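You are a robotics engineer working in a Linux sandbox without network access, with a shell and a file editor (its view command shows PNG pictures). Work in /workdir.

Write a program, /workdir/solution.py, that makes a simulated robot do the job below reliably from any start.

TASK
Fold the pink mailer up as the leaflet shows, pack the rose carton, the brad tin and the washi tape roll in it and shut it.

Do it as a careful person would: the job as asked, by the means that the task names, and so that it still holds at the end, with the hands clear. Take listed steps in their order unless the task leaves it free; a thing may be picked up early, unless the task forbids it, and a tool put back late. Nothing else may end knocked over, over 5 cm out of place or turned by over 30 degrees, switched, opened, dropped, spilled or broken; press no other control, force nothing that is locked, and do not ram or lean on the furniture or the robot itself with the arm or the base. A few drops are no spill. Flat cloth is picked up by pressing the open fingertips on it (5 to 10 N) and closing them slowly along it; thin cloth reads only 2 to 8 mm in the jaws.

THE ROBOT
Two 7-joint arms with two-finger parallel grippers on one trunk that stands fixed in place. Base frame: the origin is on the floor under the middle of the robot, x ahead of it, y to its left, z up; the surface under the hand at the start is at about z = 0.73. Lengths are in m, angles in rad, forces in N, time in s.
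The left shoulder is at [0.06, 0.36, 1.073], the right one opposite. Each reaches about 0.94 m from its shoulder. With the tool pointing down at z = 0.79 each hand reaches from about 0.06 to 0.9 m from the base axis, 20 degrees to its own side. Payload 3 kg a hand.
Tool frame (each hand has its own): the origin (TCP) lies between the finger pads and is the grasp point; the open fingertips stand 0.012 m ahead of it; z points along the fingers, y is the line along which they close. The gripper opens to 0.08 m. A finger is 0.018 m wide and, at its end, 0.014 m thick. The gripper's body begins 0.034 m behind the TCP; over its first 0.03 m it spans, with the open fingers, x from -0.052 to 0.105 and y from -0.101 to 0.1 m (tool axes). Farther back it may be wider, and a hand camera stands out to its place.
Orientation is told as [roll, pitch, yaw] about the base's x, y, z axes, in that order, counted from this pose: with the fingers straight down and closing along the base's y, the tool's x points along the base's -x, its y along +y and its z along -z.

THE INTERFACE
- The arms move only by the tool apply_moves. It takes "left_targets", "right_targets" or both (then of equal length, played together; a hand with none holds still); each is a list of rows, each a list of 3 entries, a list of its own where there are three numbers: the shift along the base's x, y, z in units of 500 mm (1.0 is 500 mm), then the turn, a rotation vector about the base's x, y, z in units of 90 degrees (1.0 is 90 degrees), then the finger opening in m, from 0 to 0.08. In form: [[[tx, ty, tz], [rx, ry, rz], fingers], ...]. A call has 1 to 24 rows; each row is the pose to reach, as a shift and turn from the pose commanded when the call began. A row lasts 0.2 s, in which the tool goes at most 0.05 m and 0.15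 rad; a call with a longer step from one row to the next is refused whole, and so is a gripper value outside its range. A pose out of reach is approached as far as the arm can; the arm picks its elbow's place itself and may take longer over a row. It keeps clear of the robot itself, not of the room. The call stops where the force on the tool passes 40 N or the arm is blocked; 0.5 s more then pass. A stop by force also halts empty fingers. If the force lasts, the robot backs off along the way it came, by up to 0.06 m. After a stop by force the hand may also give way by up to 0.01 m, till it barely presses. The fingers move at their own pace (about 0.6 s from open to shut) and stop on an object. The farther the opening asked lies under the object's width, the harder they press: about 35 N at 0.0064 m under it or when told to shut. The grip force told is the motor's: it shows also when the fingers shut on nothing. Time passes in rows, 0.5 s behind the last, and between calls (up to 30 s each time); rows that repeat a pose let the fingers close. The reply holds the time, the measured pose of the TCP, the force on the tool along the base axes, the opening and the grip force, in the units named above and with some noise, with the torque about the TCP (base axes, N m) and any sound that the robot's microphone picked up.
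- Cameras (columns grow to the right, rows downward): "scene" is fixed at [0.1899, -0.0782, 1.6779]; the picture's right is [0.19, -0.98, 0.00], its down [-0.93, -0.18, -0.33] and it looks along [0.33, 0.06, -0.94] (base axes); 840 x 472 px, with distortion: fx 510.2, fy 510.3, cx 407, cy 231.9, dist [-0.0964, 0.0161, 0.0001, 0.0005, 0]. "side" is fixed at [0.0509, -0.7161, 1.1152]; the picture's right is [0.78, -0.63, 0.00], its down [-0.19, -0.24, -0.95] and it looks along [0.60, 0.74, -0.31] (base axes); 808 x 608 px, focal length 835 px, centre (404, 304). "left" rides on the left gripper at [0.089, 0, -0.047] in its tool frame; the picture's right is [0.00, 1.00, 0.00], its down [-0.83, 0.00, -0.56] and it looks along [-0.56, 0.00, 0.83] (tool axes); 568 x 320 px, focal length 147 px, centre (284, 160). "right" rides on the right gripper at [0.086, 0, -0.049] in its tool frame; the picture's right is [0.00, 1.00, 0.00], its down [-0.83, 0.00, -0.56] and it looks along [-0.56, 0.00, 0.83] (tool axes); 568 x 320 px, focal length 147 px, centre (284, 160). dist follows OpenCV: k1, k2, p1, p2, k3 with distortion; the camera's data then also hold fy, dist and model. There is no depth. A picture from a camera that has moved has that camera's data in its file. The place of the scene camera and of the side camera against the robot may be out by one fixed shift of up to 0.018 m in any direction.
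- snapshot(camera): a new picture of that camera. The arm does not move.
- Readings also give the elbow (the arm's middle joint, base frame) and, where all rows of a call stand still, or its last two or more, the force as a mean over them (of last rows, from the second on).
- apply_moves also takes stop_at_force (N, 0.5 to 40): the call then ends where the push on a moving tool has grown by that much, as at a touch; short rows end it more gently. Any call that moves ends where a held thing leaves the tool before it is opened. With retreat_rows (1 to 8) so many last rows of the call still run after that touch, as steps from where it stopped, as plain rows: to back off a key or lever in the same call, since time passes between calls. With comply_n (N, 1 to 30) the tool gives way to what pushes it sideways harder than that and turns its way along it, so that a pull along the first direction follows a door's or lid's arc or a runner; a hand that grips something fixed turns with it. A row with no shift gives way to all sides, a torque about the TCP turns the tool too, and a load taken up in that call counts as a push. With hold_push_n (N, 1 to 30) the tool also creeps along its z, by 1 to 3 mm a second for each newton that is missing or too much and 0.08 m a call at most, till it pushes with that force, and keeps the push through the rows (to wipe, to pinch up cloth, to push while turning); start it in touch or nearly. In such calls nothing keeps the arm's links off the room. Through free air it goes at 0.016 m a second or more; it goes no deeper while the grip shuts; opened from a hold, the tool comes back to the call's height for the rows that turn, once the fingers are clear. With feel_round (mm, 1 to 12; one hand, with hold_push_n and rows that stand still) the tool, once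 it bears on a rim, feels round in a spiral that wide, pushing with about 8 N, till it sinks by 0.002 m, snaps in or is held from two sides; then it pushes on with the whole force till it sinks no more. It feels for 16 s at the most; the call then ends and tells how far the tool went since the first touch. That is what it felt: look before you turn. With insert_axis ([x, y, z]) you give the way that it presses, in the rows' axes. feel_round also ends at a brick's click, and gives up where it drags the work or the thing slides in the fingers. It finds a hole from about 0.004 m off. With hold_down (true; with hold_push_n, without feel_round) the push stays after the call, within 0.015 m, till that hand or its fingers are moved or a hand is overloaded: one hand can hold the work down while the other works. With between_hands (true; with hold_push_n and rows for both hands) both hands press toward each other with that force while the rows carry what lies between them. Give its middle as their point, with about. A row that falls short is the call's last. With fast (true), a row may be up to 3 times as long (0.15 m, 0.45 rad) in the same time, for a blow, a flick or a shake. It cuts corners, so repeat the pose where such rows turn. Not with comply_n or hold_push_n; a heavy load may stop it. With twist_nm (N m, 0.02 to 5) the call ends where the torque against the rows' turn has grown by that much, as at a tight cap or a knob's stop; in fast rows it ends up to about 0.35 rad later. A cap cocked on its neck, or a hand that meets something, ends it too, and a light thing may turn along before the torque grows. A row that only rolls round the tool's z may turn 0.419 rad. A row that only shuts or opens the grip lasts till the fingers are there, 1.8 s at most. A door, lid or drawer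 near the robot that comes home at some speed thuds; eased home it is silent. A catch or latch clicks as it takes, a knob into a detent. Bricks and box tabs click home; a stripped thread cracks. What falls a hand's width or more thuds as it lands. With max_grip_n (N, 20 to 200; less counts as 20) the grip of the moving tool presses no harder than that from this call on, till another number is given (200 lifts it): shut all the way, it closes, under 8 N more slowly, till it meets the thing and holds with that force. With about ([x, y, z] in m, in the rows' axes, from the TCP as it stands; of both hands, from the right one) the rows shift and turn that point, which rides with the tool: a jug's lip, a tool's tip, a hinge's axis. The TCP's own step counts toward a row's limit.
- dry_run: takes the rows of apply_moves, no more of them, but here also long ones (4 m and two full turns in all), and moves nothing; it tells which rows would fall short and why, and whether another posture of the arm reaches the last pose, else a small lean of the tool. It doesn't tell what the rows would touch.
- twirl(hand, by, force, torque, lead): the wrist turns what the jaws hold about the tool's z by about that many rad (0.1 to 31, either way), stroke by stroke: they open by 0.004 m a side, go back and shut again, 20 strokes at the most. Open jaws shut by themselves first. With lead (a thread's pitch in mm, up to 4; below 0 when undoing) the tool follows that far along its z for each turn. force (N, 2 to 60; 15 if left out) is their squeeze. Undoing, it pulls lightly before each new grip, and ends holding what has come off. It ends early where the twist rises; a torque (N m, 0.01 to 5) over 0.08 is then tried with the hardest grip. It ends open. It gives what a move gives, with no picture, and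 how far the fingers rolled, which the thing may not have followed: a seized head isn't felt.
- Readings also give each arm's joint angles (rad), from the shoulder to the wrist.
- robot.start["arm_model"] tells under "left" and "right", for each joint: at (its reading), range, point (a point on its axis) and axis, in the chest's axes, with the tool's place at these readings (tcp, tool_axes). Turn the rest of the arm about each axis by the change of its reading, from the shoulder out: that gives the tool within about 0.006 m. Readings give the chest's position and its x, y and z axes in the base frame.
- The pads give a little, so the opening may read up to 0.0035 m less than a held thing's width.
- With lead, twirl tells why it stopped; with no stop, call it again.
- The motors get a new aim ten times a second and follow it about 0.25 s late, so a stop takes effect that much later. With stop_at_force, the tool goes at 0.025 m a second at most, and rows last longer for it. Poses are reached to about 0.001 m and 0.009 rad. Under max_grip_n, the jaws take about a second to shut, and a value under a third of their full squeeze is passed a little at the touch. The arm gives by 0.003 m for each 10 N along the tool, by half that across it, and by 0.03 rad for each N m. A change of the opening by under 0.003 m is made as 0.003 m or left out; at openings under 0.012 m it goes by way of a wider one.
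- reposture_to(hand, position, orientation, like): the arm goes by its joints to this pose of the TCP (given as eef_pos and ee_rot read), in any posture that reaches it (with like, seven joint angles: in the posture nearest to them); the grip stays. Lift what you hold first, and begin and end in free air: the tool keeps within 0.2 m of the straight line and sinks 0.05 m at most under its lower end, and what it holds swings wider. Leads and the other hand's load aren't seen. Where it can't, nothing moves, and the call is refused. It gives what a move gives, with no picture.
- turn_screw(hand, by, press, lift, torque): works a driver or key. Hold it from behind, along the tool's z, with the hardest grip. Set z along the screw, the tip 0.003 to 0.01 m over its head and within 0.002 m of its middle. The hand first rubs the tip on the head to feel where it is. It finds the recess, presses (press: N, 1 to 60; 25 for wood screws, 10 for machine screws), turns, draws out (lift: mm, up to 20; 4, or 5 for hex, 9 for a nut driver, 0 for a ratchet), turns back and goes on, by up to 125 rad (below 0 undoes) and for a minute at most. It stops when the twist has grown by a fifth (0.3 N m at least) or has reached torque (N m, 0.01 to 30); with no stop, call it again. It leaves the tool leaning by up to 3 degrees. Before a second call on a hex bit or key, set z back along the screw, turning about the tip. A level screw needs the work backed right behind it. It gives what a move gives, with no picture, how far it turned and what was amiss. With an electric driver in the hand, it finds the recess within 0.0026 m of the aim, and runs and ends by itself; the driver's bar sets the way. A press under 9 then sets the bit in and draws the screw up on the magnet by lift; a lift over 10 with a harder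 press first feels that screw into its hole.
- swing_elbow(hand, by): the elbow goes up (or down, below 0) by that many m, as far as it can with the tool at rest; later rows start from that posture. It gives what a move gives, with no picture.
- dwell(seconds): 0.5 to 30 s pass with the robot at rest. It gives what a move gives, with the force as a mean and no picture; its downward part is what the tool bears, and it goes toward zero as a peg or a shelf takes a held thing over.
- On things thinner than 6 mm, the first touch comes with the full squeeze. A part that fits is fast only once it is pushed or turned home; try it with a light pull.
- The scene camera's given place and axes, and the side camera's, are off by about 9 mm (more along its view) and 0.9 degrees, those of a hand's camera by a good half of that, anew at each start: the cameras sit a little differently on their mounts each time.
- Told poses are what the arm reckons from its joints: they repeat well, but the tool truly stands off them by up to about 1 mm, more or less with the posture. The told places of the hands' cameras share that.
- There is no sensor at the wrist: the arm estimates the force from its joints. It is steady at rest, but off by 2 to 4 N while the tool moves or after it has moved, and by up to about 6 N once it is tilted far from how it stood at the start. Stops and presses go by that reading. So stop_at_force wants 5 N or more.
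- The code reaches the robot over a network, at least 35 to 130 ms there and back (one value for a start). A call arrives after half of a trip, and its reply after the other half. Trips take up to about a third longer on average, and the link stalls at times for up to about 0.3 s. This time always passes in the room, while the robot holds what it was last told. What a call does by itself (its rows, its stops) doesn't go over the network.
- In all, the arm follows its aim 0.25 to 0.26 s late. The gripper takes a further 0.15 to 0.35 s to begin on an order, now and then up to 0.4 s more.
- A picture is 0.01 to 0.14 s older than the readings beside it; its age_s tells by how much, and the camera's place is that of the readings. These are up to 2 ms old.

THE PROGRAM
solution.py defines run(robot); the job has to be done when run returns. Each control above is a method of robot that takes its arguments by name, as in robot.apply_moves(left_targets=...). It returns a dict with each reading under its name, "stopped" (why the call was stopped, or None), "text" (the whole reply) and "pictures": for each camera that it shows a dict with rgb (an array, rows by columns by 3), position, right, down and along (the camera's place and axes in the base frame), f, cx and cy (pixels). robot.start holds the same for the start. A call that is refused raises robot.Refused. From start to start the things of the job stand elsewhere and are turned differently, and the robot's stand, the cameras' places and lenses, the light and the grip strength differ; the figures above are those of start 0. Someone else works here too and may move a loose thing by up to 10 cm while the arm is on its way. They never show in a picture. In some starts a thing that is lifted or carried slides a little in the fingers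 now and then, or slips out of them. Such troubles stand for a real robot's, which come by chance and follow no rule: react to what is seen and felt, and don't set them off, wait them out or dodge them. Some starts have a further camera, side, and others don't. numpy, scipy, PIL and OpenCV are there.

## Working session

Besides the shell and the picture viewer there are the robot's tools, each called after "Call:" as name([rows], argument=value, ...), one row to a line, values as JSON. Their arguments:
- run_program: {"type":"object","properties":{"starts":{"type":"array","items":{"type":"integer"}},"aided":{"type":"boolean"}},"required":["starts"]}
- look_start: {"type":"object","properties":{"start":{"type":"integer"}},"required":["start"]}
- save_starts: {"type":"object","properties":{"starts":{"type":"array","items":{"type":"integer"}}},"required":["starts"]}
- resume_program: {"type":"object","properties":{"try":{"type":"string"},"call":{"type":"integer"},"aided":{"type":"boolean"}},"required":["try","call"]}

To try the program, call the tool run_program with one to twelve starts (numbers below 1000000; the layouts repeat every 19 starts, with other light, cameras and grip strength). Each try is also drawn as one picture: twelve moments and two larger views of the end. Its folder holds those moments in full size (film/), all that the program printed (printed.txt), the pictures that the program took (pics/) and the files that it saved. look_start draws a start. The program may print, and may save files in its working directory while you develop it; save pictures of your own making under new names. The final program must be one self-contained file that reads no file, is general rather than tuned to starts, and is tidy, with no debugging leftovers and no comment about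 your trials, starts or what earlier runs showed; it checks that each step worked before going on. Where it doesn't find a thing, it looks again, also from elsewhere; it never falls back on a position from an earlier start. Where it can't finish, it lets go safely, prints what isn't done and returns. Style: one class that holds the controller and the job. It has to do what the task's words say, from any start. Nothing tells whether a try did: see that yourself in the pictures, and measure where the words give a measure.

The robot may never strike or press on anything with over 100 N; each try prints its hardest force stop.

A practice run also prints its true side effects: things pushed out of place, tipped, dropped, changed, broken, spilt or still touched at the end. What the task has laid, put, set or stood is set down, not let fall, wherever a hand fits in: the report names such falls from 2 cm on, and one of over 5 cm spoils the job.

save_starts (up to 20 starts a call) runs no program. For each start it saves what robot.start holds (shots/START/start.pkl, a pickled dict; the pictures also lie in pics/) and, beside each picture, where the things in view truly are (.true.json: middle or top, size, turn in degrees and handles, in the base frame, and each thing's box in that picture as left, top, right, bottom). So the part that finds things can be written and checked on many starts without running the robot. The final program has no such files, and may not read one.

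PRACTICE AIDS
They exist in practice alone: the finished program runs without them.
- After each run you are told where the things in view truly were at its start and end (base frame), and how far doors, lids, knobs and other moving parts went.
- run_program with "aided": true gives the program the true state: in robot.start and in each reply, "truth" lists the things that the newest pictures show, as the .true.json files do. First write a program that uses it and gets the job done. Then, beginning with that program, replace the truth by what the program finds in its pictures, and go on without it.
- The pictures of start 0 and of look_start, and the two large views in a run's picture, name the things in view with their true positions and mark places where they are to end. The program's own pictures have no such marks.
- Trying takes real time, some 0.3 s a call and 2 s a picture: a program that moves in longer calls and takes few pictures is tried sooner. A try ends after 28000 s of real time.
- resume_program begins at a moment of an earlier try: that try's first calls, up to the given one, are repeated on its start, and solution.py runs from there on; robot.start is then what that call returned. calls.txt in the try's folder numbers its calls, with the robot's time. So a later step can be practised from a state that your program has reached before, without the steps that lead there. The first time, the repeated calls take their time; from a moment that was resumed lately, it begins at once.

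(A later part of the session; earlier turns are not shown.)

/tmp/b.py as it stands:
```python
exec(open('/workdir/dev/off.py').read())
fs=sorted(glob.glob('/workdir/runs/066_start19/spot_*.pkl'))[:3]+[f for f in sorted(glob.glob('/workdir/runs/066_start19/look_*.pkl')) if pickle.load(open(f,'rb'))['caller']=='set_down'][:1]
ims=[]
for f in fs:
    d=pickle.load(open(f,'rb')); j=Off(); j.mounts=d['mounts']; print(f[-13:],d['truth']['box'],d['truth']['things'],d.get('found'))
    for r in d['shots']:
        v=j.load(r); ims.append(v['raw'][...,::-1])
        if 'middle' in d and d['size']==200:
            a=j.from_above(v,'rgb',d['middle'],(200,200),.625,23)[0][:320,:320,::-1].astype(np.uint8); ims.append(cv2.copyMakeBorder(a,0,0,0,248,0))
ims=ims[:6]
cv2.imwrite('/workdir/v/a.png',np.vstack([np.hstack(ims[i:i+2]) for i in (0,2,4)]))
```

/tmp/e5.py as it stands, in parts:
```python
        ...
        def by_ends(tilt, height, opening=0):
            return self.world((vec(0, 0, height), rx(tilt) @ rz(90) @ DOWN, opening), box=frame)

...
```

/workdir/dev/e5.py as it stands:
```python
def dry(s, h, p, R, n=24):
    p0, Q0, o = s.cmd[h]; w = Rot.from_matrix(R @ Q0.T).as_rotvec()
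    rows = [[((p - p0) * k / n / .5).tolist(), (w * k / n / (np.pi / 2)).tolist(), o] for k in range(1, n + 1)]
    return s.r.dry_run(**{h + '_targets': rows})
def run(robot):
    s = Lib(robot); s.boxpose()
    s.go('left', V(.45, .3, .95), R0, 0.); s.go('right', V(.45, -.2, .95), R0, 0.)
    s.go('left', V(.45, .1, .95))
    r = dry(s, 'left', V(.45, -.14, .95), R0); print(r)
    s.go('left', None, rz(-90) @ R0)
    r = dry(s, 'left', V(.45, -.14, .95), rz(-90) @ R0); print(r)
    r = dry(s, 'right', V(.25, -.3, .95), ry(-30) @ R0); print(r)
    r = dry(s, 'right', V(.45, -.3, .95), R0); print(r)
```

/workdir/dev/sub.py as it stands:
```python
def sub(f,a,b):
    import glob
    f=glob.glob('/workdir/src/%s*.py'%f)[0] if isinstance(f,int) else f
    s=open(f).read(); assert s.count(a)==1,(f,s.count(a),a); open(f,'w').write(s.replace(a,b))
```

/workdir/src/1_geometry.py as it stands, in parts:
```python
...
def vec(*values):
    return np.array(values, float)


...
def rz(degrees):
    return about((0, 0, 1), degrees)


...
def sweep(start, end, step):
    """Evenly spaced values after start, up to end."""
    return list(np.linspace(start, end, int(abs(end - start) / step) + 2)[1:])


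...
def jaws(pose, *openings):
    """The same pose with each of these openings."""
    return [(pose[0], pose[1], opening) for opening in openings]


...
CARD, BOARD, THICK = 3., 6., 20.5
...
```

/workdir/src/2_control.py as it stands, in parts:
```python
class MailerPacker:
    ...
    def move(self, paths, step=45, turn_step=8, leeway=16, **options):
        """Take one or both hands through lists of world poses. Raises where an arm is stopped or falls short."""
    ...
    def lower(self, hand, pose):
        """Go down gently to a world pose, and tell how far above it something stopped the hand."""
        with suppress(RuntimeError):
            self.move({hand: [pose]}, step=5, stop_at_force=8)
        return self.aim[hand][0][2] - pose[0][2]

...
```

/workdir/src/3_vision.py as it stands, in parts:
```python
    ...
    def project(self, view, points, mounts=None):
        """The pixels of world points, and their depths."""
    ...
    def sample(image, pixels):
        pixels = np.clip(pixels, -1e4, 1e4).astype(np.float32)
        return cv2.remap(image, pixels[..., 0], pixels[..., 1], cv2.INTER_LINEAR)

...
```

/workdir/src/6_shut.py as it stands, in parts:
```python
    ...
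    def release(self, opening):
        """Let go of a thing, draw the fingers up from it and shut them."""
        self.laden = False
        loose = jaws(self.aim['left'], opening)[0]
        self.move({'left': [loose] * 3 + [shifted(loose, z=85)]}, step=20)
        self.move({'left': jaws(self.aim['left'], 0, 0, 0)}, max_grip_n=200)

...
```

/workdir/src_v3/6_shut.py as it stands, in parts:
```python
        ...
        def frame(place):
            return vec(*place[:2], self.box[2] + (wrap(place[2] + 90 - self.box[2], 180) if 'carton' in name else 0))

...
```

```bash
cd /workdir && cat dev/x_grip.py && cat src/6_shut.py
```

```text
def _work(s):
    name='rose carton'; s.set_out=lambda: True
    blank=s.box.copy(); s.box=vec(465,-600,-90)
    s.find_thing(name); p=s.things.pop(name)
    for end in (0,1):
        yaw=-90+wrap(p[2]+90*(1-end)+90+53,180)-53; size=54 if end else 40
        frame=vec(*p[:2],yaw)
        def by(x,h,o): return s.world((vec(x,-8*(1-end),h),rx(8)@rz(90)@DOWN,o),box=frame)
        s.swing_to('left',by(0,110,size+18),25); s.move({'left':[by(0,50,size+18)]},step=20)
        if s.lower('left',by(0,p[3]+23.5,size+18))>3: print('blocked'); s.lift('left',80); continue
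        print('== end',end,'#%d'%s.robot.n); out=[]
        for under in (2,2,3,3,3,3,4,4,4):
            s.move({'left':[by(0,p[3]+23.5,size-under)]*2},max_grip_n=20)
            o='%d:%.1f/%.0f'%(under,s.measured('left')[2],s.reading['left_grasp_force'])
            s.move({'left':[by(0,p[3]+35,size-under)]*2,})
            s.move({'left':[by(0,p[3]+23.7,size-under)]*2,},step=4)
            out.append(o+'>%.1f/%.0f'%(s.measured('left')[2],s.reading['left_grasp_force']))
            s.move({'left':[by(0,p[3]+23.5,size+18)]*3},max_grip_n=200)
        print(*out); s.lift('left',90)
        s.move({'left':jaws(s.aim['left'],size-3)*2},max_grip_n=20); print('empty %.1f/%.1f'%(s.measured('left')[2],s.reading['left_grasp_force']))
    print('end')
Dev.work=_work
    # ------------------------------------------------------------------ packing

    def in_box(self, place):
        return (rz(-self.box[2]) @ (vec(*place[:2], 0) - vec(*self.box[:2], 0)))[:2]

    def inside(self, place):
        return bool(np.all(np.abs(self.in_box(place)) < (66, 42)))

    def packing_spot(self):
        """Well forward on the table, since the hands will reach far behind the lid."""
        return vec(*self.free_spot((465, -60), 70, 185, 225, 260, nearest=465), self.box[2] + wrap(-90 - self.box[2]))

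    def set_out(self):
        """Whether the mailer stands free, and clear of the things that are still to be taken."""
        return not self.holder and self.lies_at(self.packing_spot(), 35, 25, 12)

    def overlook(self, place, height, size, spot=None):
        """Look for the things from nearly straight above a place."""
        eye = place[0], place[1] + .3 * height, height
        self.swing_to('left', touching(eye, rz(-90) @ DOWN, (89, 0, -47), 80), 35)
        return (spot or self.spot_things)(place, size)

    def find_thing(self, name):
        """Look for a thing on and beyond the board, in the mailer and all round it, unless it has been seen lately."""
        places = [] if self.board is None else [self.board, self.board + (0, 140)]
        places += [self.box[:2] + offset for offset in ((0, 0), (0, 190), (130, 300), (-90, 300), (0, 430), (-110, 60))]
        for place in places:
            if name not in self.things:
                self.overlook(place, 300, 400)
        if name not in self.things:
            raise RuntimeError(f'the {name} was not found')

    def choose_grip(self, name):
        """A frame at a thing, with its X along a line on which the fingers have room to close, and the width there."""
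        def room(grip):
            reach = (rz(self.box[2] + grip[0]) @ vec(grip[1] / 2 + 16, 0, 0))[:2]
            fingers = place[:2] - reach, place[:2] + reach
            others = [other[:2] for key, other in self.things.items() if key != name]
            return min(0, *[np.linalg.norm(finger - other) - 38 for finger in fingers for other in others],
                       *[(np.abs(self.in_box(finger)) - (102, 72)).max() for finger in fingers])

        place, (length, width) = self.things[name], THINGS[name]
        if length == width:
            grips = [(turn, width) for turn in (0, -45, 45, -80, -100)]
        else:
            grips = [(wrap(place[2] + turn - self.box[2] + 53, 180) - 53, size)
                     for turn, size in ((90, width), (0, length))]
        turn, size = grips[0] if self.inside(place) else max(grips, key=room)
        return vec(*place[:2], self.box[2] + turn), size

    def holding(self, name, place, floor, opening=0):
        """The pose in which the hand holds a thing that stands at this place and height."""
        offset, tilt = STOWING[name]['grip']
        return touching((place[0], place[1] + offset, floor + 11.5), rx(tilt) @ rz(90) @ DOWN, (0, 0, 12), opening)

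    def pick_up(self, name):
        """Take a thing lightly by its upper half. Tells the pose in which it was taken, and the width that is held."""
        def above(height, room=18):
            frame, size = self.choose_grip(name)
            return self.world(self.holding(name, (0, 0), self.things[name][3] + height, size + room), box=frame)

        within = self.inside(self.things[name])
        self.swing_to('left', above(90), 25)
        for _ in range(0 if within else 4):
            hover, expected = above(55), self.things.pop(name)
            self.move({'left': [hover]})
            self.spot_things(expected, 280)
            if name not in self.things or not self.set_out():
                raise RuntimeError(f'the {name} is no longer where it was')
            if np.linalg.norm(above(55)[0] - hover[0]) < 15:
                break
        near, grasp = (above(height, 8 if within else 18) for height in (50 if within else 16, 0))
        width = self.choose_grip(name)[1]
        del self.things[name]
        self.move({'left': [near]}, step=25)
        if self.lower('left', grasp) > 3:
            raise RuntimeError(f'the fingers did not get down beside the {name}')
        self.move({'left': jaws(grasp, 0, 0)}, max_grip_n=20)
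        if abs(self.measured('left')[2] - width) > 6:
            raise RuntimeError(f'the jaws did not close on the {name}')
        return jaws(grasp, 0)[0], width

    def lane(self, name, grasp):
        """Low poses from where a thing was taken to the box's left wall, which keep the hand off the open lid."""
        x, y = self.in_box(grasp[0])
        if x > -160 and y < 200:
            return [shifted(grasp, z=28)]
        outward = rz(self.box[2]) @ vec(min(-235 - x, 0), 0, 28)
        return [shifted(grasp, z=28), shifted(grasp, *outward)] + [
            self.world(self.holding(name, (side, STOWING[name]['over'][1]), 34)) for side in (-235, -150)]

    def set_down(self, name, grasp):
        """Carry the thing low to the box, lift it over the wall into the free part, and slide it to its place."""
        over, goal, expected = STOWING[name]['over'], STOWING[name]['goal'], self.box.copy()
        self.move({'left': self.lane(name, grasp)}, step=25)
        self.lift('left', 100 - self.aim['left'][0][2], step=25)
        self.go('left', [self.holding(name, over, 78)], step=25)
        self.look()
        if not self.lies_at(expected, 15, 15, 10):
            raise RuntimeError('the mailer has been moved')
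        self.go('left', [self.holding(name, over, floor) for floor in (78, 32)], step=20)
        high = self.lower('left', self.world(self.holding(name, over, 5)))
        if high > 9 or self.measured('left')[2] < 30:
            raise RuntimeError(f'the {name} did not get down into the box')
        slide = (over, 5.5), (goal, 5), (goal, 3.7)
        self.go('left', [self.holding(name, place, high + floor) for place, floor in slide], step=4)

    def aside(self, grasp):
        """A pose beside a grasp, across the line of the jaws and away from whatever stands nearest."""
        offset = min((grasp[0][:2] - other[:2] for other in (self.box, *self.things.values())), key=np.linalg.norm)
        across = np.cross(grasp[1][:, 1], vec(0, 0, 1))
        return shifted(grasp, *(25 * np.sign(across[:2] @ offset) * across))

    def release(self, opening):
        """Let go of a thing, draw the fingers up from it and shut them."""
        self.laden = False
        loose = jaws(self.aim['left'], opening)[0]
        self.move({'left': [loose] * 3 + [shifted(loose, z=85)]}, step=20)
        self.move({'left': jaws(self.aim['left'], 0, 0, 0)}, max_grip_n=200)

    def stow(self, name):
        """Put a thing into the box, or back where it was if it does not go in.

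        A carton that only leaves room for a grip on its ends is just set aside, to be taken again by its sides."""
        def put_by(way, pose):
            self.move({'left': way + [shifted(pose, z=12)]}, step=25)
            self.lower('left', shifted(pose, z=-BOARD))
            self.release(width + 8)

        grasp, width = self.pick_up(name)
        self.laden = True
        if width > THINGS[name][1]:
            put_by([shifted(grasp, z=12)], self.aside(grasp))
            return
        try:
            self.set_down(name, grasp)
        except RuntimeError:
            if self.measured('left')[2] > 30:
                way = [self.aim['left']] + self.lane(name, grasp)[::-1]
                put_by([shifted(pose, z=100 - pose[0][2]) for pose in way], grasp)
            elif name == 'rose carton':
                self.dropped = self.aim['left'][0]
            raise
        self.release(width + 4)
        if name == 'rose carton':
            self.go('left', [self.holding(name, (22, 26), floor) for floor in (50, 3.5)], step=20)
            self.go('left', [self.holding(name, (-4.5, 26), 3.5)], step=5)
            self.go('left', [self.holding(name, (6, 26), floor) for floor in (3.5, 90)], step=30)

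    def lay_flat(self):
        """If the dropped carton stands on a narrow side, take it by its ends and tip it over with its print upward."""
        def by_ends(tilt, height, opening=0):
            return self.world((vec(0, 0, height), rx(tilt) @ rz(90) @ DOWN, opening), box=frame)

        self.dropped = self.overlook(self.dropped, 300, 400, self.spot_stance)[0]
        place, top = self.overlook(self.dropped, 200, 140, self.spot_stance)
        if THICK not in top or self.inside(place):
            self.dropped = None
            return
        self.keep_room(place)
        if not self.set_out():
            return
        frame, room = vec(*place[:2], self.box[2] + wrap(place[2] - self.box[2] + 53, 180) - 53), top[0] + 18
        self.swing_to('left', by_ends(0, 100, room), 25)
        view = self.picture('left')
        face = np.array([[(x, -THICK / 2, z) for x in sweep(-15, 15, 3)] for z in sweep(12, 33, 3)])
        pixels = self.project(view, face @ rz(frame[2]).T + vec(*place[:2], 0))[0]
        plain = self.sample(view['warm'] + view['cool'], pixels).mean() < -.4
        first, last = (-35, 15) if plain else (15, -35)
        self.move({'left': [by_ends(first, 75, room)]}, step=20)
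        if self.lower('left', by_ends(first, 31, room)) > 3:
            raise RuntimeError('the fingers did not get down beside the carton')
        self.move({'left': [by_ends(first, 31)] * 2}, max_grip_n=20)
        self.move({'left': [by_ends(first, 37), by_ends(last, 37)]})
        self.lower('left', by_ends(last, 26))
        self.release(room)

    def stowed(self, name):
        """Whether a thing was seen in the box, at its place or where no grip could bring it nearer."""
        if name not in self.things or not self.inside(self.things[name]):
            return False
        place = self.in_box(self.things[name])
        return abs(place[0]) > 26 or name != 'rose carton' and np.linalg.norm(place - STOWING[name]['goal']) < 9

    def pack(self, name):
        """Put a thing into the box, and see that it is there."""
        self.find_thing(name)
        if self.set_out() and not self.stowed(name):
            self.stow(name)
            self.overlook(self.box, 230, 200)
            self.look()
        if self.stowed(name):
            self.packed.add(name)

    # ------------------------------------------------------------------ shutting

    @staticmethod
    def on_lid(angle, pose):
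        """A pose given from the middle of the lid's crease, with y along the lid and z off its inner face."""
        axes, shift = panel_frames({'back': 90.5, 'lid': angle - .5})['lid']
        return axes @ (pose[0] + vec(0, 104.4, CARD / 2)) + shift, axes @ pose[1], pose[2]

    def fold_flaps(self):
        """Crease the tuck so that it stays springy, and squeeze both wings flat so that they stay square."""
        def by_wing(angle, opening=0):
            return vec(72, 0, 0) + ry(-angle) @ vec(31, 62, 0), ry(-angle) @ rz(-58) @ rx(90), opening

        def by_tuck(angle, opening=0):
            return vec(20, 99.6, 0) + rx(angle) @ vec(0, 38, 0), rx(angle + 90), opening

        def over_wing(x, z, opening):
            return touching((x, 62, z), rz(-66) @ rx(90), (-8.7, opening / 2, 11.7), opening)

        def at_edge(angle, gap=0):
            return over_wing(73.5 + 42 * cos(angle) + gap, 42 * sin(angle) - 12, 46)

        def go(side, lid, poses, **options):
            self.go(SIDES[side], [self.on_lid(lid, pose) for pose in poses], side, **options)

        def together(paths, **options):
            self.move({SIDES[side]: [self.world(self.on_lid(*pair), side) for pair in path]
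                       for side, path in paths.items()}, **options)

        def take_wing(side, lid):
            grip = self.on_lid(lid, by_wing(wings[side], 50))
            self.swing_to(SIDES[side], self.world(drawn_back(grip, 70), side), 25)
            self.go(SIDES[side], [grip], side, step=20)
            self.pinch(SIDES[side], grip, side)

        def crease_tuck(side):
            go(-side, -15, [by_wing(wings[-side])])
            self.swing_to(SIDES[side], self.world(self.on_lid(-15, drawn_back(by_tuck(0, 40), 60)), side))
            go(side, -15, [by_tuck(0, 40)], step=20)
            self.pinch(SIDES[side], self.on_lid(-15, by_tuck(0, 40)), side)
            bends = [(interp(a, (0, 100), (-15, -47)), a) for a in sweep(0, 100, 8) + [84, 68, 52]]
            together({-side: [(lid, by_wing(wings[-side])) for lid, _ in bends],
                      side: [(lid, by_tuck(a)) for lid, a in bends]})
            self.folds['tuck'], clear = 48, drawn_back(by_tuck(52, 25), 40)
            go(side, bends[-1][0], jaws(by_tuck(52), 15, 25, 25) + [clear, shifted(clear, x=100)], step=25)

        def flatten_wing(side):
            name, first = f'{SIDES[side]} wing', 35 if wings[side] < 75 else 88
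            if wings[side] < 75:
                bending = [by_wing(a) for a in sweep(wings[side], 75, 9) + [62, 49, 36]]
                leaving = jaws(by_wing(36), 15, 25, 25) + [drawn_back(by_wing(36, 25), 36), at_edge(35, 22)]
                go(side, -35, bending + leaving, step=20, turn_step=4.6)
                self.folds[name] = 35
            else:
                self.swing_to(SIDES[side], self.world(self.on_lid(-35, at_edge(first, 70)), side))
                go(side, -35, [at_edge(first, 22)], step=20)
            go(side, -35, [at_edge(first, 3)] + [at_edge(a) for a in [first] + sweep(first, 94, 7)], step=8)
            squeeze = (62, 30, 40), (54, 26, 32), (46, 20, 24), (42, 14, 17), (42, 8, 10)
            go(side, -35, [over_wing(*place) for place in squeeze] + jaws(over_wing(42, 6.5, 8), 0, 0, 0), step=5)
            if self.measured(SIDES[side])[2] < 4.3 or self.measured(SIDES[-side])[2] < 1.5:
                raise RuntimeError(f'the {name} is not squeezed against the lid')
            self.folds[name] = 97

        wings = {side: self.folds[f'{hand} wing'] * (self.folds[f'{hand} wing'] > 12) for side, hand in SIDES.items()}
        keeper = -1 if wings[-1] < 75 else 1
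        take_wing(keeper, max(self.folds['lid'], -40))
        if self.folds['tuck'] < 20:
            crease_tuck(-keeper)
        go(keeper, -35, [by_wing(wings[keeper])])
        if wings[-keeper] < 75:
            take_wing(-keeper, -35)
        flatten_wing(-keeper)
        flatten_wing(keeper)
        away = [(-35, over_wing(42, opening - 3, opening)) for opening in (20, 30, 42, 56)]
        away += [(-35, over_wing(100, 53, 56)), (-35, over_wing(160, 53, 56))]
        together(dict.fromkeys(SIDES, away), step=14)
        self.folds['lid'] = -35
        self.stand_back(*HANDS)
        self.look('lid', 'tuck', *WINGS)

    @staticmethod
    def on_wall(height, x=79):
        """The pose in which both fingertips lie on top of a side wall, clear of the wing that passes inside it."""
        return touching((x, -17, height), ry(81) @ DOWN, (-8.7, 0, 11.7), 38)

    def pin_box(self, post):
        """Send the right hand to its post, and let the left one hold the box down."""
        self.swing_to('right', self.world(post))
        self.swing_to('left', self.world(self.on_wall(110, 140), -1), 40)
        self.look()
        self.pin_down('left', self.on_wall(56), 15, -1)

    def unpin_box(self):
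        self.go('left', [self.on_wall(58)], -1, step=4)
        self.go('left', [self.on_wall(62, 110)], -1, step=10)
        self.go('left', [self.on_wall(130, 160)], -1)

    def reopen_lid(self):
        """Push a half shut lid back by the end of its tuck, since the tuck only bends against the lid's spring."""
        def by_end(lid, gap=0):
            out, up = chain_end(LID_CHAIN[1:], (90 - lid, -self.folds['tuck']), 0, 18)
            return touching((35, 51.5 - out - gap, LID_CHAIN[0] + up), rz(-90) @ DOWN, (9, 0, 12), 0)

        first = self.folds['lid']
        self.pin_box(shifted(by_end(first, 20), z=80))
        self.go('right', [by_end(first, 20)] + [by_end(lid) for lid in [first] + sweep(first, -30, 5)], step=20)
        self.go('right', [by_end(-15), by_end(0, 20), shifted(by_end(0, 20), z=50)], step=20)
        self.unpin_box()
        self.folds['lid'] = -5
        self.stand_back(*HANDS)
        self.look('lid', 'tuck', *WINGS)

    def make_room_for_tuck(self):
        """Draw the roll back if the work on the lid has made it creep to the front wall."""
        name, self.things = 'washi tape roll', {}
        self.overlook(self.box, 300, 200)
        if name in self.things and self.in_box(self.things[name])[1] < -22:
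            width = self.pick_up(name)[1]
            self.go('left', [self.holding(name, STOWING[name]['goal'], 4.5)], step=4)
            self.release(width + 4)
        self.stand_back('left')

    def shut_lid(self):
        """With the box pinned, swing the lid over, pinch the tuck in behind the front wall and press the lid home."""
        def shoving(lid, along=0, gap=0, x=-45):
            axes = rx(90 + interp(lid, (-32, 0, 46), (-8, -38, -86)))
            point = x, along + interp(lid, (-32, 0), (94, 84)), -1.5 - gap
            return self.on_lid(lid, touching(point, axes, (0, 14, 12), 0))

        def astride(lid, opening, slant, along=68):
            return self.on_lid(lid, touching((-45, along, -1.5), rx(90 + slant), (0, -opening / 2, 12), opening))

        def wedging(lid, tuck):
            span = vec(31.6 + 29 * cos(tuck) + 1.5 * sin(tuck), 29 * sin(tuck) - 1.5 * cos(tuck) + 1.5)
            return astride(lid, np.hypot(*span), -np.degrees(np.arctan2(*span)))

        def tuck_in(lid):
            self.pin_box(shifted(shoving(lid, 8, 10, 120), z=60))
            self.go('right', [shoving(lid, 8, 10, 105), shoving(lid, 8, 10), shoving(lid, 0, 8)], step=30)
            self.go('right', [shoving(angle) for angle in [lid] + sweep(lid, 46, 5.3)])
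            self.go('right', [astride(46, 0, -92, 70), astride(46, 30, -94, 69), astride(46, 58, -92),
                              astride(46, 60, -82), wedging(46, 36)])
            self.go('right', [wedging(interp(a, (38, 114), (46, 54)), a) for a in [38] + sweep(38, 114, 5)])
            self.go('right', [wedging(a, interp(a, (65, 70), (114, 108))) for a in sweep(54, 70, 1.8)])
            self.go('right', [astride(71, 44, -44), astride(72, 50, -56), astride(74, 50, -72), astride(75, 50, -84)])
            self.unpin_box()
            self.go('right', [astride(76, 48, -96), astride(78, 30, -98), astride(80, 12, -96)])

        if self.folds['lid'] < -25:
            self.make_room_for_tuck()
        if self.folds['lid'] < 60:
            tuck_in(min(self.folds['lid'], -35))
        else:
            self.swing_to('right', self.world(shifted(astride(60, 12, -96), z=60)))
            self.go('right', [astride(angle, 12, -96) for angle in sweep(52, 80, 4)])
        unloaded = self.force('right')[2]
        self.go('right', [astride(84, 12, -93), shifted(astride(90, 12, -90), z=4)])
        self.press_down('right', unloaded + 15, 20, step=2)
        self.lid_home = self.measured('right')[0][2] - self.world(astride(90, 12, -90))[0][2] < 2.5
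        self.let_up('right')
        self.folds.update({'lid': 90, 'tuck': 89})
        self.stand_back(*HANDS)
        self.look('lid', 'tuck', *WINGS)
```

```bash
cd /workdir && cat /tmp/e4.py && cat src/7_run.py && cat dev/x_stand.py && grep -n "def let_go" -A22 src/*.py | head -50 && grep -n "def sample" -A10 src/*.py && grep -n "def picture" -A25 src/*.py
```

```text
import sys,re; sys.path.insert(0,'/workdir/dev')
from sub import sub
def between(f,a,b,new):
    import glob
    f=glob.glob('/workdir/src/%s*.py'%f)[0]; s=open(f).read(); assert s.count(a)==1,(a,s.count(a)); i=s.index(a); j=s.index(b,i) if b else len(s); open(f,'w').write(s[:i]+new+s[j:])
    # ------------------------------------------------------------------ the job

    def let_go(self):
        """Take the load off both hands, open them and draw them away from the mailer."""
        if self.pressing:
            self.relax(self.pressing)
        self.holder, self.pressing, self.laden = None, None, False
        for hand in sorted(HANDS, key=lambda hand: hand == self.anchor):
            pose = drawn_back(self.measured(hand), 3)[:2] + (min(self.measured(hand)[2] + 36, 80),)
            with suppress(RuntimeError):
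                self.move({hand: jaws(pose, self.aim[hand][2])}, leeway=100)
                self.move({hand: [pose] * 4 + [drawn_back(pose, 50)]}, step=10, leeway=100, max_grip_n=200)

    def recover(self):
        """Let go, and measure the mailer afresh, from other places if need be."""
        self.let_go()
        self.things = {}
        creased = {name for name, angle in self.folds.items() if abs(angle) > 3} | {'front', 'back', 'lid'}
        for turn in (0, 50, -50):
            with suppress(RuntimeError):
                self.stand_back(*HANDS)
                if turn:
                    self.move({hand: [self.vantage(hand, (480, self.box[1]), 150, 270, turn)] for hand in HANDS})
                self.look(*(name for name in self.folds if name in creased and not self.fixed(name)), stray=32)
                for side, name in SIDES.items():
                    if self.folds[f'{name} outer'] > 78:
                        self.note_latch(side)
                self.stand_back(*HANDS)
                return
        raise RuntimeError('the mailer is no longer found')

    def steps(self):
        """The job in its order: whether each step is seen to be done, its purpose, and the call that does it."""
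        def bent(least, *names):
            return all(self.folds[name] > least for name in names)

        ears = {side: (f'{name} front ear', f'{name} back ear') for side, name in SIDES.items()}
        side_up = {side: bent(30, f'{name} outer') for side, name in SIDES.items()}
        walls_up = any(bent(30, ear) for ear in ears[-1] + ears[1])
        yield bent(25, 'front') or self.lies_at(self.blank_spot('front'), 15, 10, 7), 'turn the blank', self.turn_blank
        yield walls_up or bent(60, 'front'), 'raise the front wall', self.raise_front
        yield walls_up or bent(60, 'back'), 'raise the back wall', self.raise_back
        for side in (1, -1):
            done = side_up[side] or side in self.swept and bent(55, *ears[side])
            yield done, f'fold the {SIDES[side]} ears in', self.fold_ears, side
        for side in (-1, 1):
            yield side_up[side], f'raise the {SIDES[side]} wall', self.raise_side, side
        for side in (1, -1):
            yield side in self.locked, f'roll the {SIDES[side]} wall in', self.roll_side_in, side
        closing = any(bent(20, name) for name in ('lid', *WINGS))
        yield closing or self.set_out(), 'set the box out', self.put_back, self.packing_spot(), -1
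        yield self.dropped is None, 'lay the carton flat', self.lay_flat
        for name in THINGS:
            yield name in self.packed, f'pack the {name}', self.pack, name
        yield bent(60, 'lid') or not bent(15, 'lid'), 'open the lid again', self.reopen_lid
        yield bent(60, 'lid') or bent(80, *WINGS), 'fold the flaps', self.fold_flaps
        yield self.lid_home and bent(76, 'lid'), 'shut the lid', self.shut_lid

    def next_step(self):
        return next((step for done, *step in self.steps() if not done), None)

    def work(self):
        """Do the first step that is not done, till none is left."""
        tries = Counter()
        for what, step, *arguments in iter(self.next_step, None):
            tries[what] += 1
            if tries[what] > ATTEMPTS:
                raise RuntimeError(f'could not {what}')
            try:
                step(*arguments)
            except RuntimeError as trouble:
                print(f'While trying to {what}: {trouble}')
                self.recover()
        if min(self.folds[name] for name in WINGS) < 30:
            raise RuntimeError('a wing of the lid has stayed outside the box')

    def run(self):
        try:
            self.find_blank()
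            self.work()
        except RuntimeError as trouble:
            print(f'Not done: {trouble}')
            self.let_go()
        else:
            print('The mailer is folded, packed and shut.')


def run(robot):
    MailerPacker(robot).run()
def _work(s):
    name='rose carton'; s.set_out=lambda: True
    blank=s.box.copy(); s.box=vec(465,-600,-90)
    rng=np.random.default_rng(int(abs(blank[0]*100)))
    def tell(tag):
        s.robot.T={}; t=s.truth(('left','scene')); print(tag,'#%d'%s.robot.n,t['things'].get(name))
    for trial in range(3):
        s.things={}
        if trial: s.overlook(spot,230,200)
        s.find_thing(name); p=s.things.pop(name); end=trial==2
        yaw=-90+wrap(p[2]+90*end+90+53,180)-53; size=40 if end else 54
        frame=vec(*p[:2],yaw)
        def by(t,h,o=0,y=0): return s.world((vec(0,y,h),rx(t)@rz(90)@DOWN,o),box=frame)
        s.swing_to('left',by(22,110,size+18),25)
        s.move({'left':[by(22,p[3]+18,size+18)]},step=20)
        s.move({'left':[by(22,p[3]+18)]*2},max_grip_n=20)
        s.move({'left':[by(22,100)]},step=20)
        spot=vec(*(p[:2] if trial==0 else np.clip(blank[:2],(430,-120),(560,300))))
        frame=vec(*spot,rng.uniform(-100,-60))
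        s.move({'left':[by(22,100),by(-60,100)]},step=25)
        s.lower('left',by(-60,55)); h=s.lower('left',by(-60,20))
        s.move({'left':jaws(s.aim['left'],size+18)*4+[jaws(shifted(s.aim['left'],z=80),size+18)[0]]},step=20,max_grip_n=200)
        q,top=s.overlook(spot,200,140,s.spot_stance); tell('stood %s %s'%(q,top))
        if THICK not in top: continue
        frame=vec(*q[:2],-90+wrap(q[2]+90+53,180)-53)
        s.swing_to('left',by(0,110,size+18),25); s.move({'left':[by(0,34,size+18)]},step=20)
        s.move({'left':[by(0,34)]*2},max_grip_n=20); s.move({'left':[by(0,45)]})
        frame[2]=rng.uniform(-200,80); s.move({'left':[by(0,45)]}); s.lower('left',by(0,33)); s.release(size+18)
        tell('turned %.0f'%frame[2])
        s.dropped=vec(*spot,0)+vec(*rng.uniform(-50,50,2),0)
        for _ in range(3):
            if s.dropped is not None:
                try: s.lay_flat()
                except RuntimeError as e: print('While',e); s.let_go()
                tell('after lay_flat dropped=%s'%s.dropped)
                if s.dropped is not None: spot=s.dropped[:2]
Dev.work=_work
src/7_run.py:3:    def let_go(self):
src/7_run.py-4-        """Take the load off both hands, open them and draw them away from the mailer."""
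src/7_run.py-5-        if self.pressing:
src/7_run.py-6-            self.relax(self.pressing)
src/7_run.py-7-        self.holder, self.pressing, self.laden = None, None, False
src/7_run.py-8-        for hand in sorted(HANDS, key=lambda hand: hand == self.anchor):
src/7_run.py-9-            pose = drawn_back(self.measured(hand), 3)[:2] + (min(self.measured(hand)[2] + 36, 80),)
src/7_run.py-10-            with suppress(RuntimeError):
src/7_run.py-11-                self.move({hand: jaws(pose, self.aim[hand][2])}, leeway=100)
src/7_run.py-12-                self.move({hand: [pose] * 4 + [drawn_back(pose, 50)]}, step=10, leeway=100, max_grip_n=200)
src/7_run.py-13-
src/7_run.py-14-    def recover(self):
src/7_run.py-15-        """Let go, and measure the mailer afresh, from other places if need be."""
src/7_run.py-16-        self.let_go()
src/7_run.py-17-        self.things = {}
src/7_run.py-18-        creased = {name for name, angle in self.folds.items() if abs(angle) > 3} | {'front', 'back', 'lid'}
src/7_run.py-19-        for turn in (0, 50, -50):
src/7_run.py-20-            with suppress(RuntimeError):
src/7_run.py-21-                self.stand_back(*HANDS)
src/7_run.py-22-                if turn:
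src/7_run.py-23-                    self.move({hand: [self.vantage(hand, (480, self.box[1]), 150, 270, turn)] for hand in HANDS})
src/7_run.py-24-                self.look(*(name for name in self.folds if name in creased and not self.fixed(name)), stray=32)
src/7_run.py-25-                for side, name in SIDES.items():
src/3_vision.py:46:    def sample(image, pixels):
src/3_vision.py-47-        pixels = np.clip(pixels, -1e4, 1e4).astype(np.float32)
src/3_vision.py-48-        return cv2.remap(image, pixels[..., 0], pixels[..., 1], cv2.INTER_LINEAR)
src/3_vision.py-49-
src/3_vision.py-50-    def hand_mask(self, view):
src/3_vision.py-51-        mask = np.ones(view['rgb'].shape[:2], np.float32)
src/3_vision.py-52-        for hand, (place, axes, opening) in view['hands'].items():
src/3_vision.py-53-            blocks = [((-34, -105, -100), (34, 105, -31))]
src/3_vision.py-54-            for sign in (-1, 1):
src/3_vision.py-55-                blocks += [((-12, sign * (opening / 2 - 3), -12), (12, sign * (opening / 2 + 20), 15)),
src/3_vision.py-56-                           ((-14, sign * (opening / 2 - 3), -34), (14, sign * (opening / 2 + 30), -8))]
--
src/3_vision.py:83:    def sample_pattern():
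src/3_vision.py-84-        """A map of the flat blank by panel number, and points along the panels' rims with their outward normals."""
src/3_vision.py-85-        pattern, rim = np.zeros((600, 600), np.uint8), []
src/3_vision.py-86-        for number, (_, _, _, outline) in enumerate(PANELS.values()):
src/3_vision.py-87-            corners = np.array(outline, float)
src/3_vision.py-88-            cv2.fillPoly(pattern, [np.round(corners + 300).astype(np.int32)], number + 1)
src/3_vision.py-89-            way = np.sign(cv2.contourArea(corners.astype(np.float32), True))
src/3_vision.py-90-            for start, end in zip(corners, np.roll(corners, -1, 0)):
src/3_vision.py-91-                length = np.linalg.norm(end - start)
src/3_vision.py-92-                normal, count = way * vec(end[1] - start[1], start[0] - end[0]) / length, int(length / 5) + 1
src/3_vision.py-93-                rim += [(number, *(start + (end - start) * (i + .5) / count), *normal) for i in range(count)]
src/3_vision.py:3:    def picture(self, camera):
src/3_vision.py-4-        """A new picture, with its camera's place, colour maps, and a mask of what the hands leave in view."""
src/3_vision.py-5-        shot = self.robot.snapshot(camera=camera)['pictures'][camera]
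src/3_vision.py-6-        view = {
src/3_vision.py-7-            'camera': camera, 'rgb': cv2.GaussianBlur(shot['rgb'].astype(np.float32), (0, 0), .7),
src/3_vision.py-8-            'place': (vec(*shot['position']) - vec(0, 0, TABLE_HEIGHT)) * 1000,
src/3_vision.py-9-            'axes': np.array([shot['right'], shot['down'], shot['along']], float),
src/3_vision.py-10-            'focal': vec(shot['f'], shot.get('fy', shot['f'])), 'middle': vec(shot['cx'], shot['cy']) - .5,
src/3_vision.py-11-            'lens': shot.get('dist'), 'hands': {hand: self.measured(hand) for hand in HANDS},
src/3_vision.py-12-        }
src/3_vision.py-13-        view['open'] = self.hand_mask(view)
src/3_vision.py-14-        rgb = self.balanced(view)
src/3_vision.py-15-        red, green, blue = np.log(rgb + 8).transpose(2, 0, 1)
src/3_vision.py-16-        warm, cool = red - green, blue - green
src/3_vision.py-17-        pink = np.clip((np.minimum(warm, .75 * warm + 2.5 * cool) + .02) / .16, 0, 1) * (cool < .1 + .5 * warm)
src/3_vision.py-18-        return {**view, 'rgb': rgb, 'warm': warm, 'cool': cool, 'pink': pink, 'rosy': rgb @ np.float32([1, -2.5, 1.5])}
src/3_vision.py-19-
src/3_vision.py-20-    def balanced(self, view):
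src/3_vision.py-21-        """A picture without its camera's colour cast, which is learnt from the table in that camera's first one."""
src/3_vision.py-22-        camera, rgb = view['camera'], view['rgb']
src/3_vision.py-23-        if camera not in self.gains:
src/3_vision.py-24-            table, seen, _ = self.from_above(view, 'rgb', (615, -100), (370, 800), 10)
src/3_vision.py-25-            colour = np.log(table[seen] + 8)
src/3_vision.py-26-            self.gains[camera] = np.exp(TABLE_TINT - np.median(colour - colour[:, 1:2], 0)).astype(np.float32)
src/3_vision.py-27-        return np.where(rgb.min(2, keepdims=True) > 240, rgb, (rgb + 8) * self.gains[camera] - 8)
src/3_vision.py-28-
```

```bash
cd /workdir && cat /tmp/e4.py > /tmp/e5.py && cat >> /tmp/e5.py <<'EOF'
sub(6,"""        face = np.array([[(x, -THICK / 2, z) for x in sweep(-15, 15, 3)] for z in sweep(12, 33, 3)])
        pixels = self.project(view, face @ rz(frame[2]).T + vec(*place[:2], 0))[0]
        plain = self.sample(view['warm'] + view['cool'], pixels).mean() < -.4
        first, last = (-35, 15) if plain else (15, -35)
""","""        face = np.array([[(x, -THICK / 2, z) for x in range(-14, 15)] for z in range(14, 34)])
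        pixels = self.project(view, face @ rz(frame[2]).T + vec(*place[:2], 0))[0]
        plain = np.abs(np.diff(np.log(self.sample(view['rgb'], pixels) + 8), axis=1)).mean() < .015
        first, last = (-30, 15) if plain else (15, -30)
""")
sub(6,"""        self.lower('left', by_ends(last, 26))
        self.release(room)
""","""        self.lower('left', by_ends(last, 26))
        leaving = jaws(self.aim['left'], room, room, room) + [by_ends(0, 75, room), by_ends(0, 110, room)]
        self.move({'left': leaving}, step=20, max_grip_n=200)
""")
sub(7,"self.move({hand: jaws(pose, self.aim[hand][2])}, leeway=100)","self.move({hand: jaws(pose, self.aim[hand][2])}, step=10, leeway=100)")
EOF
python3 /tmp/e5.py && awk 'length>120' src/*.py; grep -n "def move" -A50 src/2_*.py | head -90; grep -n "def sweep" -A5 src/1_*.py; python3 dev/b.py aided extra=dev/x_stand.py
```

```text
69:    def move(self, paths, step=45, turn_step=8, leeway=16, **options):
70-        """Take one or both hands through lists of world poses. Raises where an arm is stopped or falls short."""
71-        rows, resumed = self.plan_rows(paths, step, turn_step), 0
72-        while rows:
73-            batch = rows[:-(-len(rows) // -(-len(rows) // 24))]
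74-            targets = {f'{hand}_targets': [
75-                [((row[hand][0] - self.aim[hand][0]) / 500).tolist(),
76-                 (turn_between(self.aim[hand][1], row[hand][1]) / (np.pi / 2)).tolist(),
77-                 float(np.clip(row[hand][2], 0, 80)) / 1000] for row in batch] for hand in batch[0]}
78-            self.reading = self.robot.apply_moves(**targets, **options)
79-            self.aim.update(batch[-1])
80-            self.clicked |= 'click' in self.reading['text']
81-            stopped = self.reading['stopped']
82-            if not stopped:
83-                rows = rows[len(batch):]
84-                if any(np.linalg.norm(self.measured(hand)[0] - self.aim[hand][0]) > leeway for hand in batch[0]):
85-                    raise RuntimeError('an arm fell short of its aim')
86-                continue
87-            wanted = dict(self.aim)
88-            self.relax(*HANDS)
89-            row = re.search(r'row (\d+)', stopped)
90-            rest = rows[int(row.group(1)) - 1 if row else len(batch) - 1:]
91-            # Card that slides out from between the pads ends a call, and so does a jolt to a hand that bears down.
92-            slid = 'left the tool' in stopped and not self.laden
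93-            jolted = f'({self.pressing} hand): the force' in stopped and all(
94-                hand != self.pressing and np.linalg.norm(self.aim[hand][0] - rest[0][hand][0]) < 8 for hand in rest[0])
95-            resumed += 1 if slid else 3
96-            if not (slid or jolted) or resumed > 10:
97-                raise RuntimeError(stopped)
98-            if jolted:
99-                self.bear_down(self.pressing, self.aim[self.pressing][2])
100-            hands = [hand for hand in HANDS if hand != self.pressing]
101-            rows = self.plan_rows({hand: [r.get(hand, wanted[hand]) for r in rest] for hand in hands}, step, turn_step)
102-
103-    def go(self, hand, poses, side=1, **options):
104-        """Take one hand through poses in the box frame."""
105-        self.move({hand: [self.world(pose, side) for pose in poses]}, **options)
106-
107-    def lift(self, hand, height, **options):
108-        self.move({hand: [shifted(self.aim[hand], z=height)]}, **options)
109-
110-    def creep(self, hand, step, wanted, count):
111-        """Repeat a small step till the hand reads this force against it. Tells whether it does."""
112-        against = -step / np.linalg.norm(step)
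113-        for _ in range(count):
114-            if self.force(hand) @ against < wanted:
115-                self.move({hand: [shifted(self.aim[hand], *step)]})
116-        return self.force(hand) @ against >= wanted
117-
118-    def lower(self, hand, pose):
119-        """Go down gently to a world pose, and tell how far above it something stopped the hand."""
67:def sweep(start, end, step):
68-    """Evenly spaced values after start, up to end."""
69-    return list(np.linspace(start, end, int(abs(end - start) / step) + 2)[1:])
70-
71-
72-def touching(point, axes, spot, opening):
```

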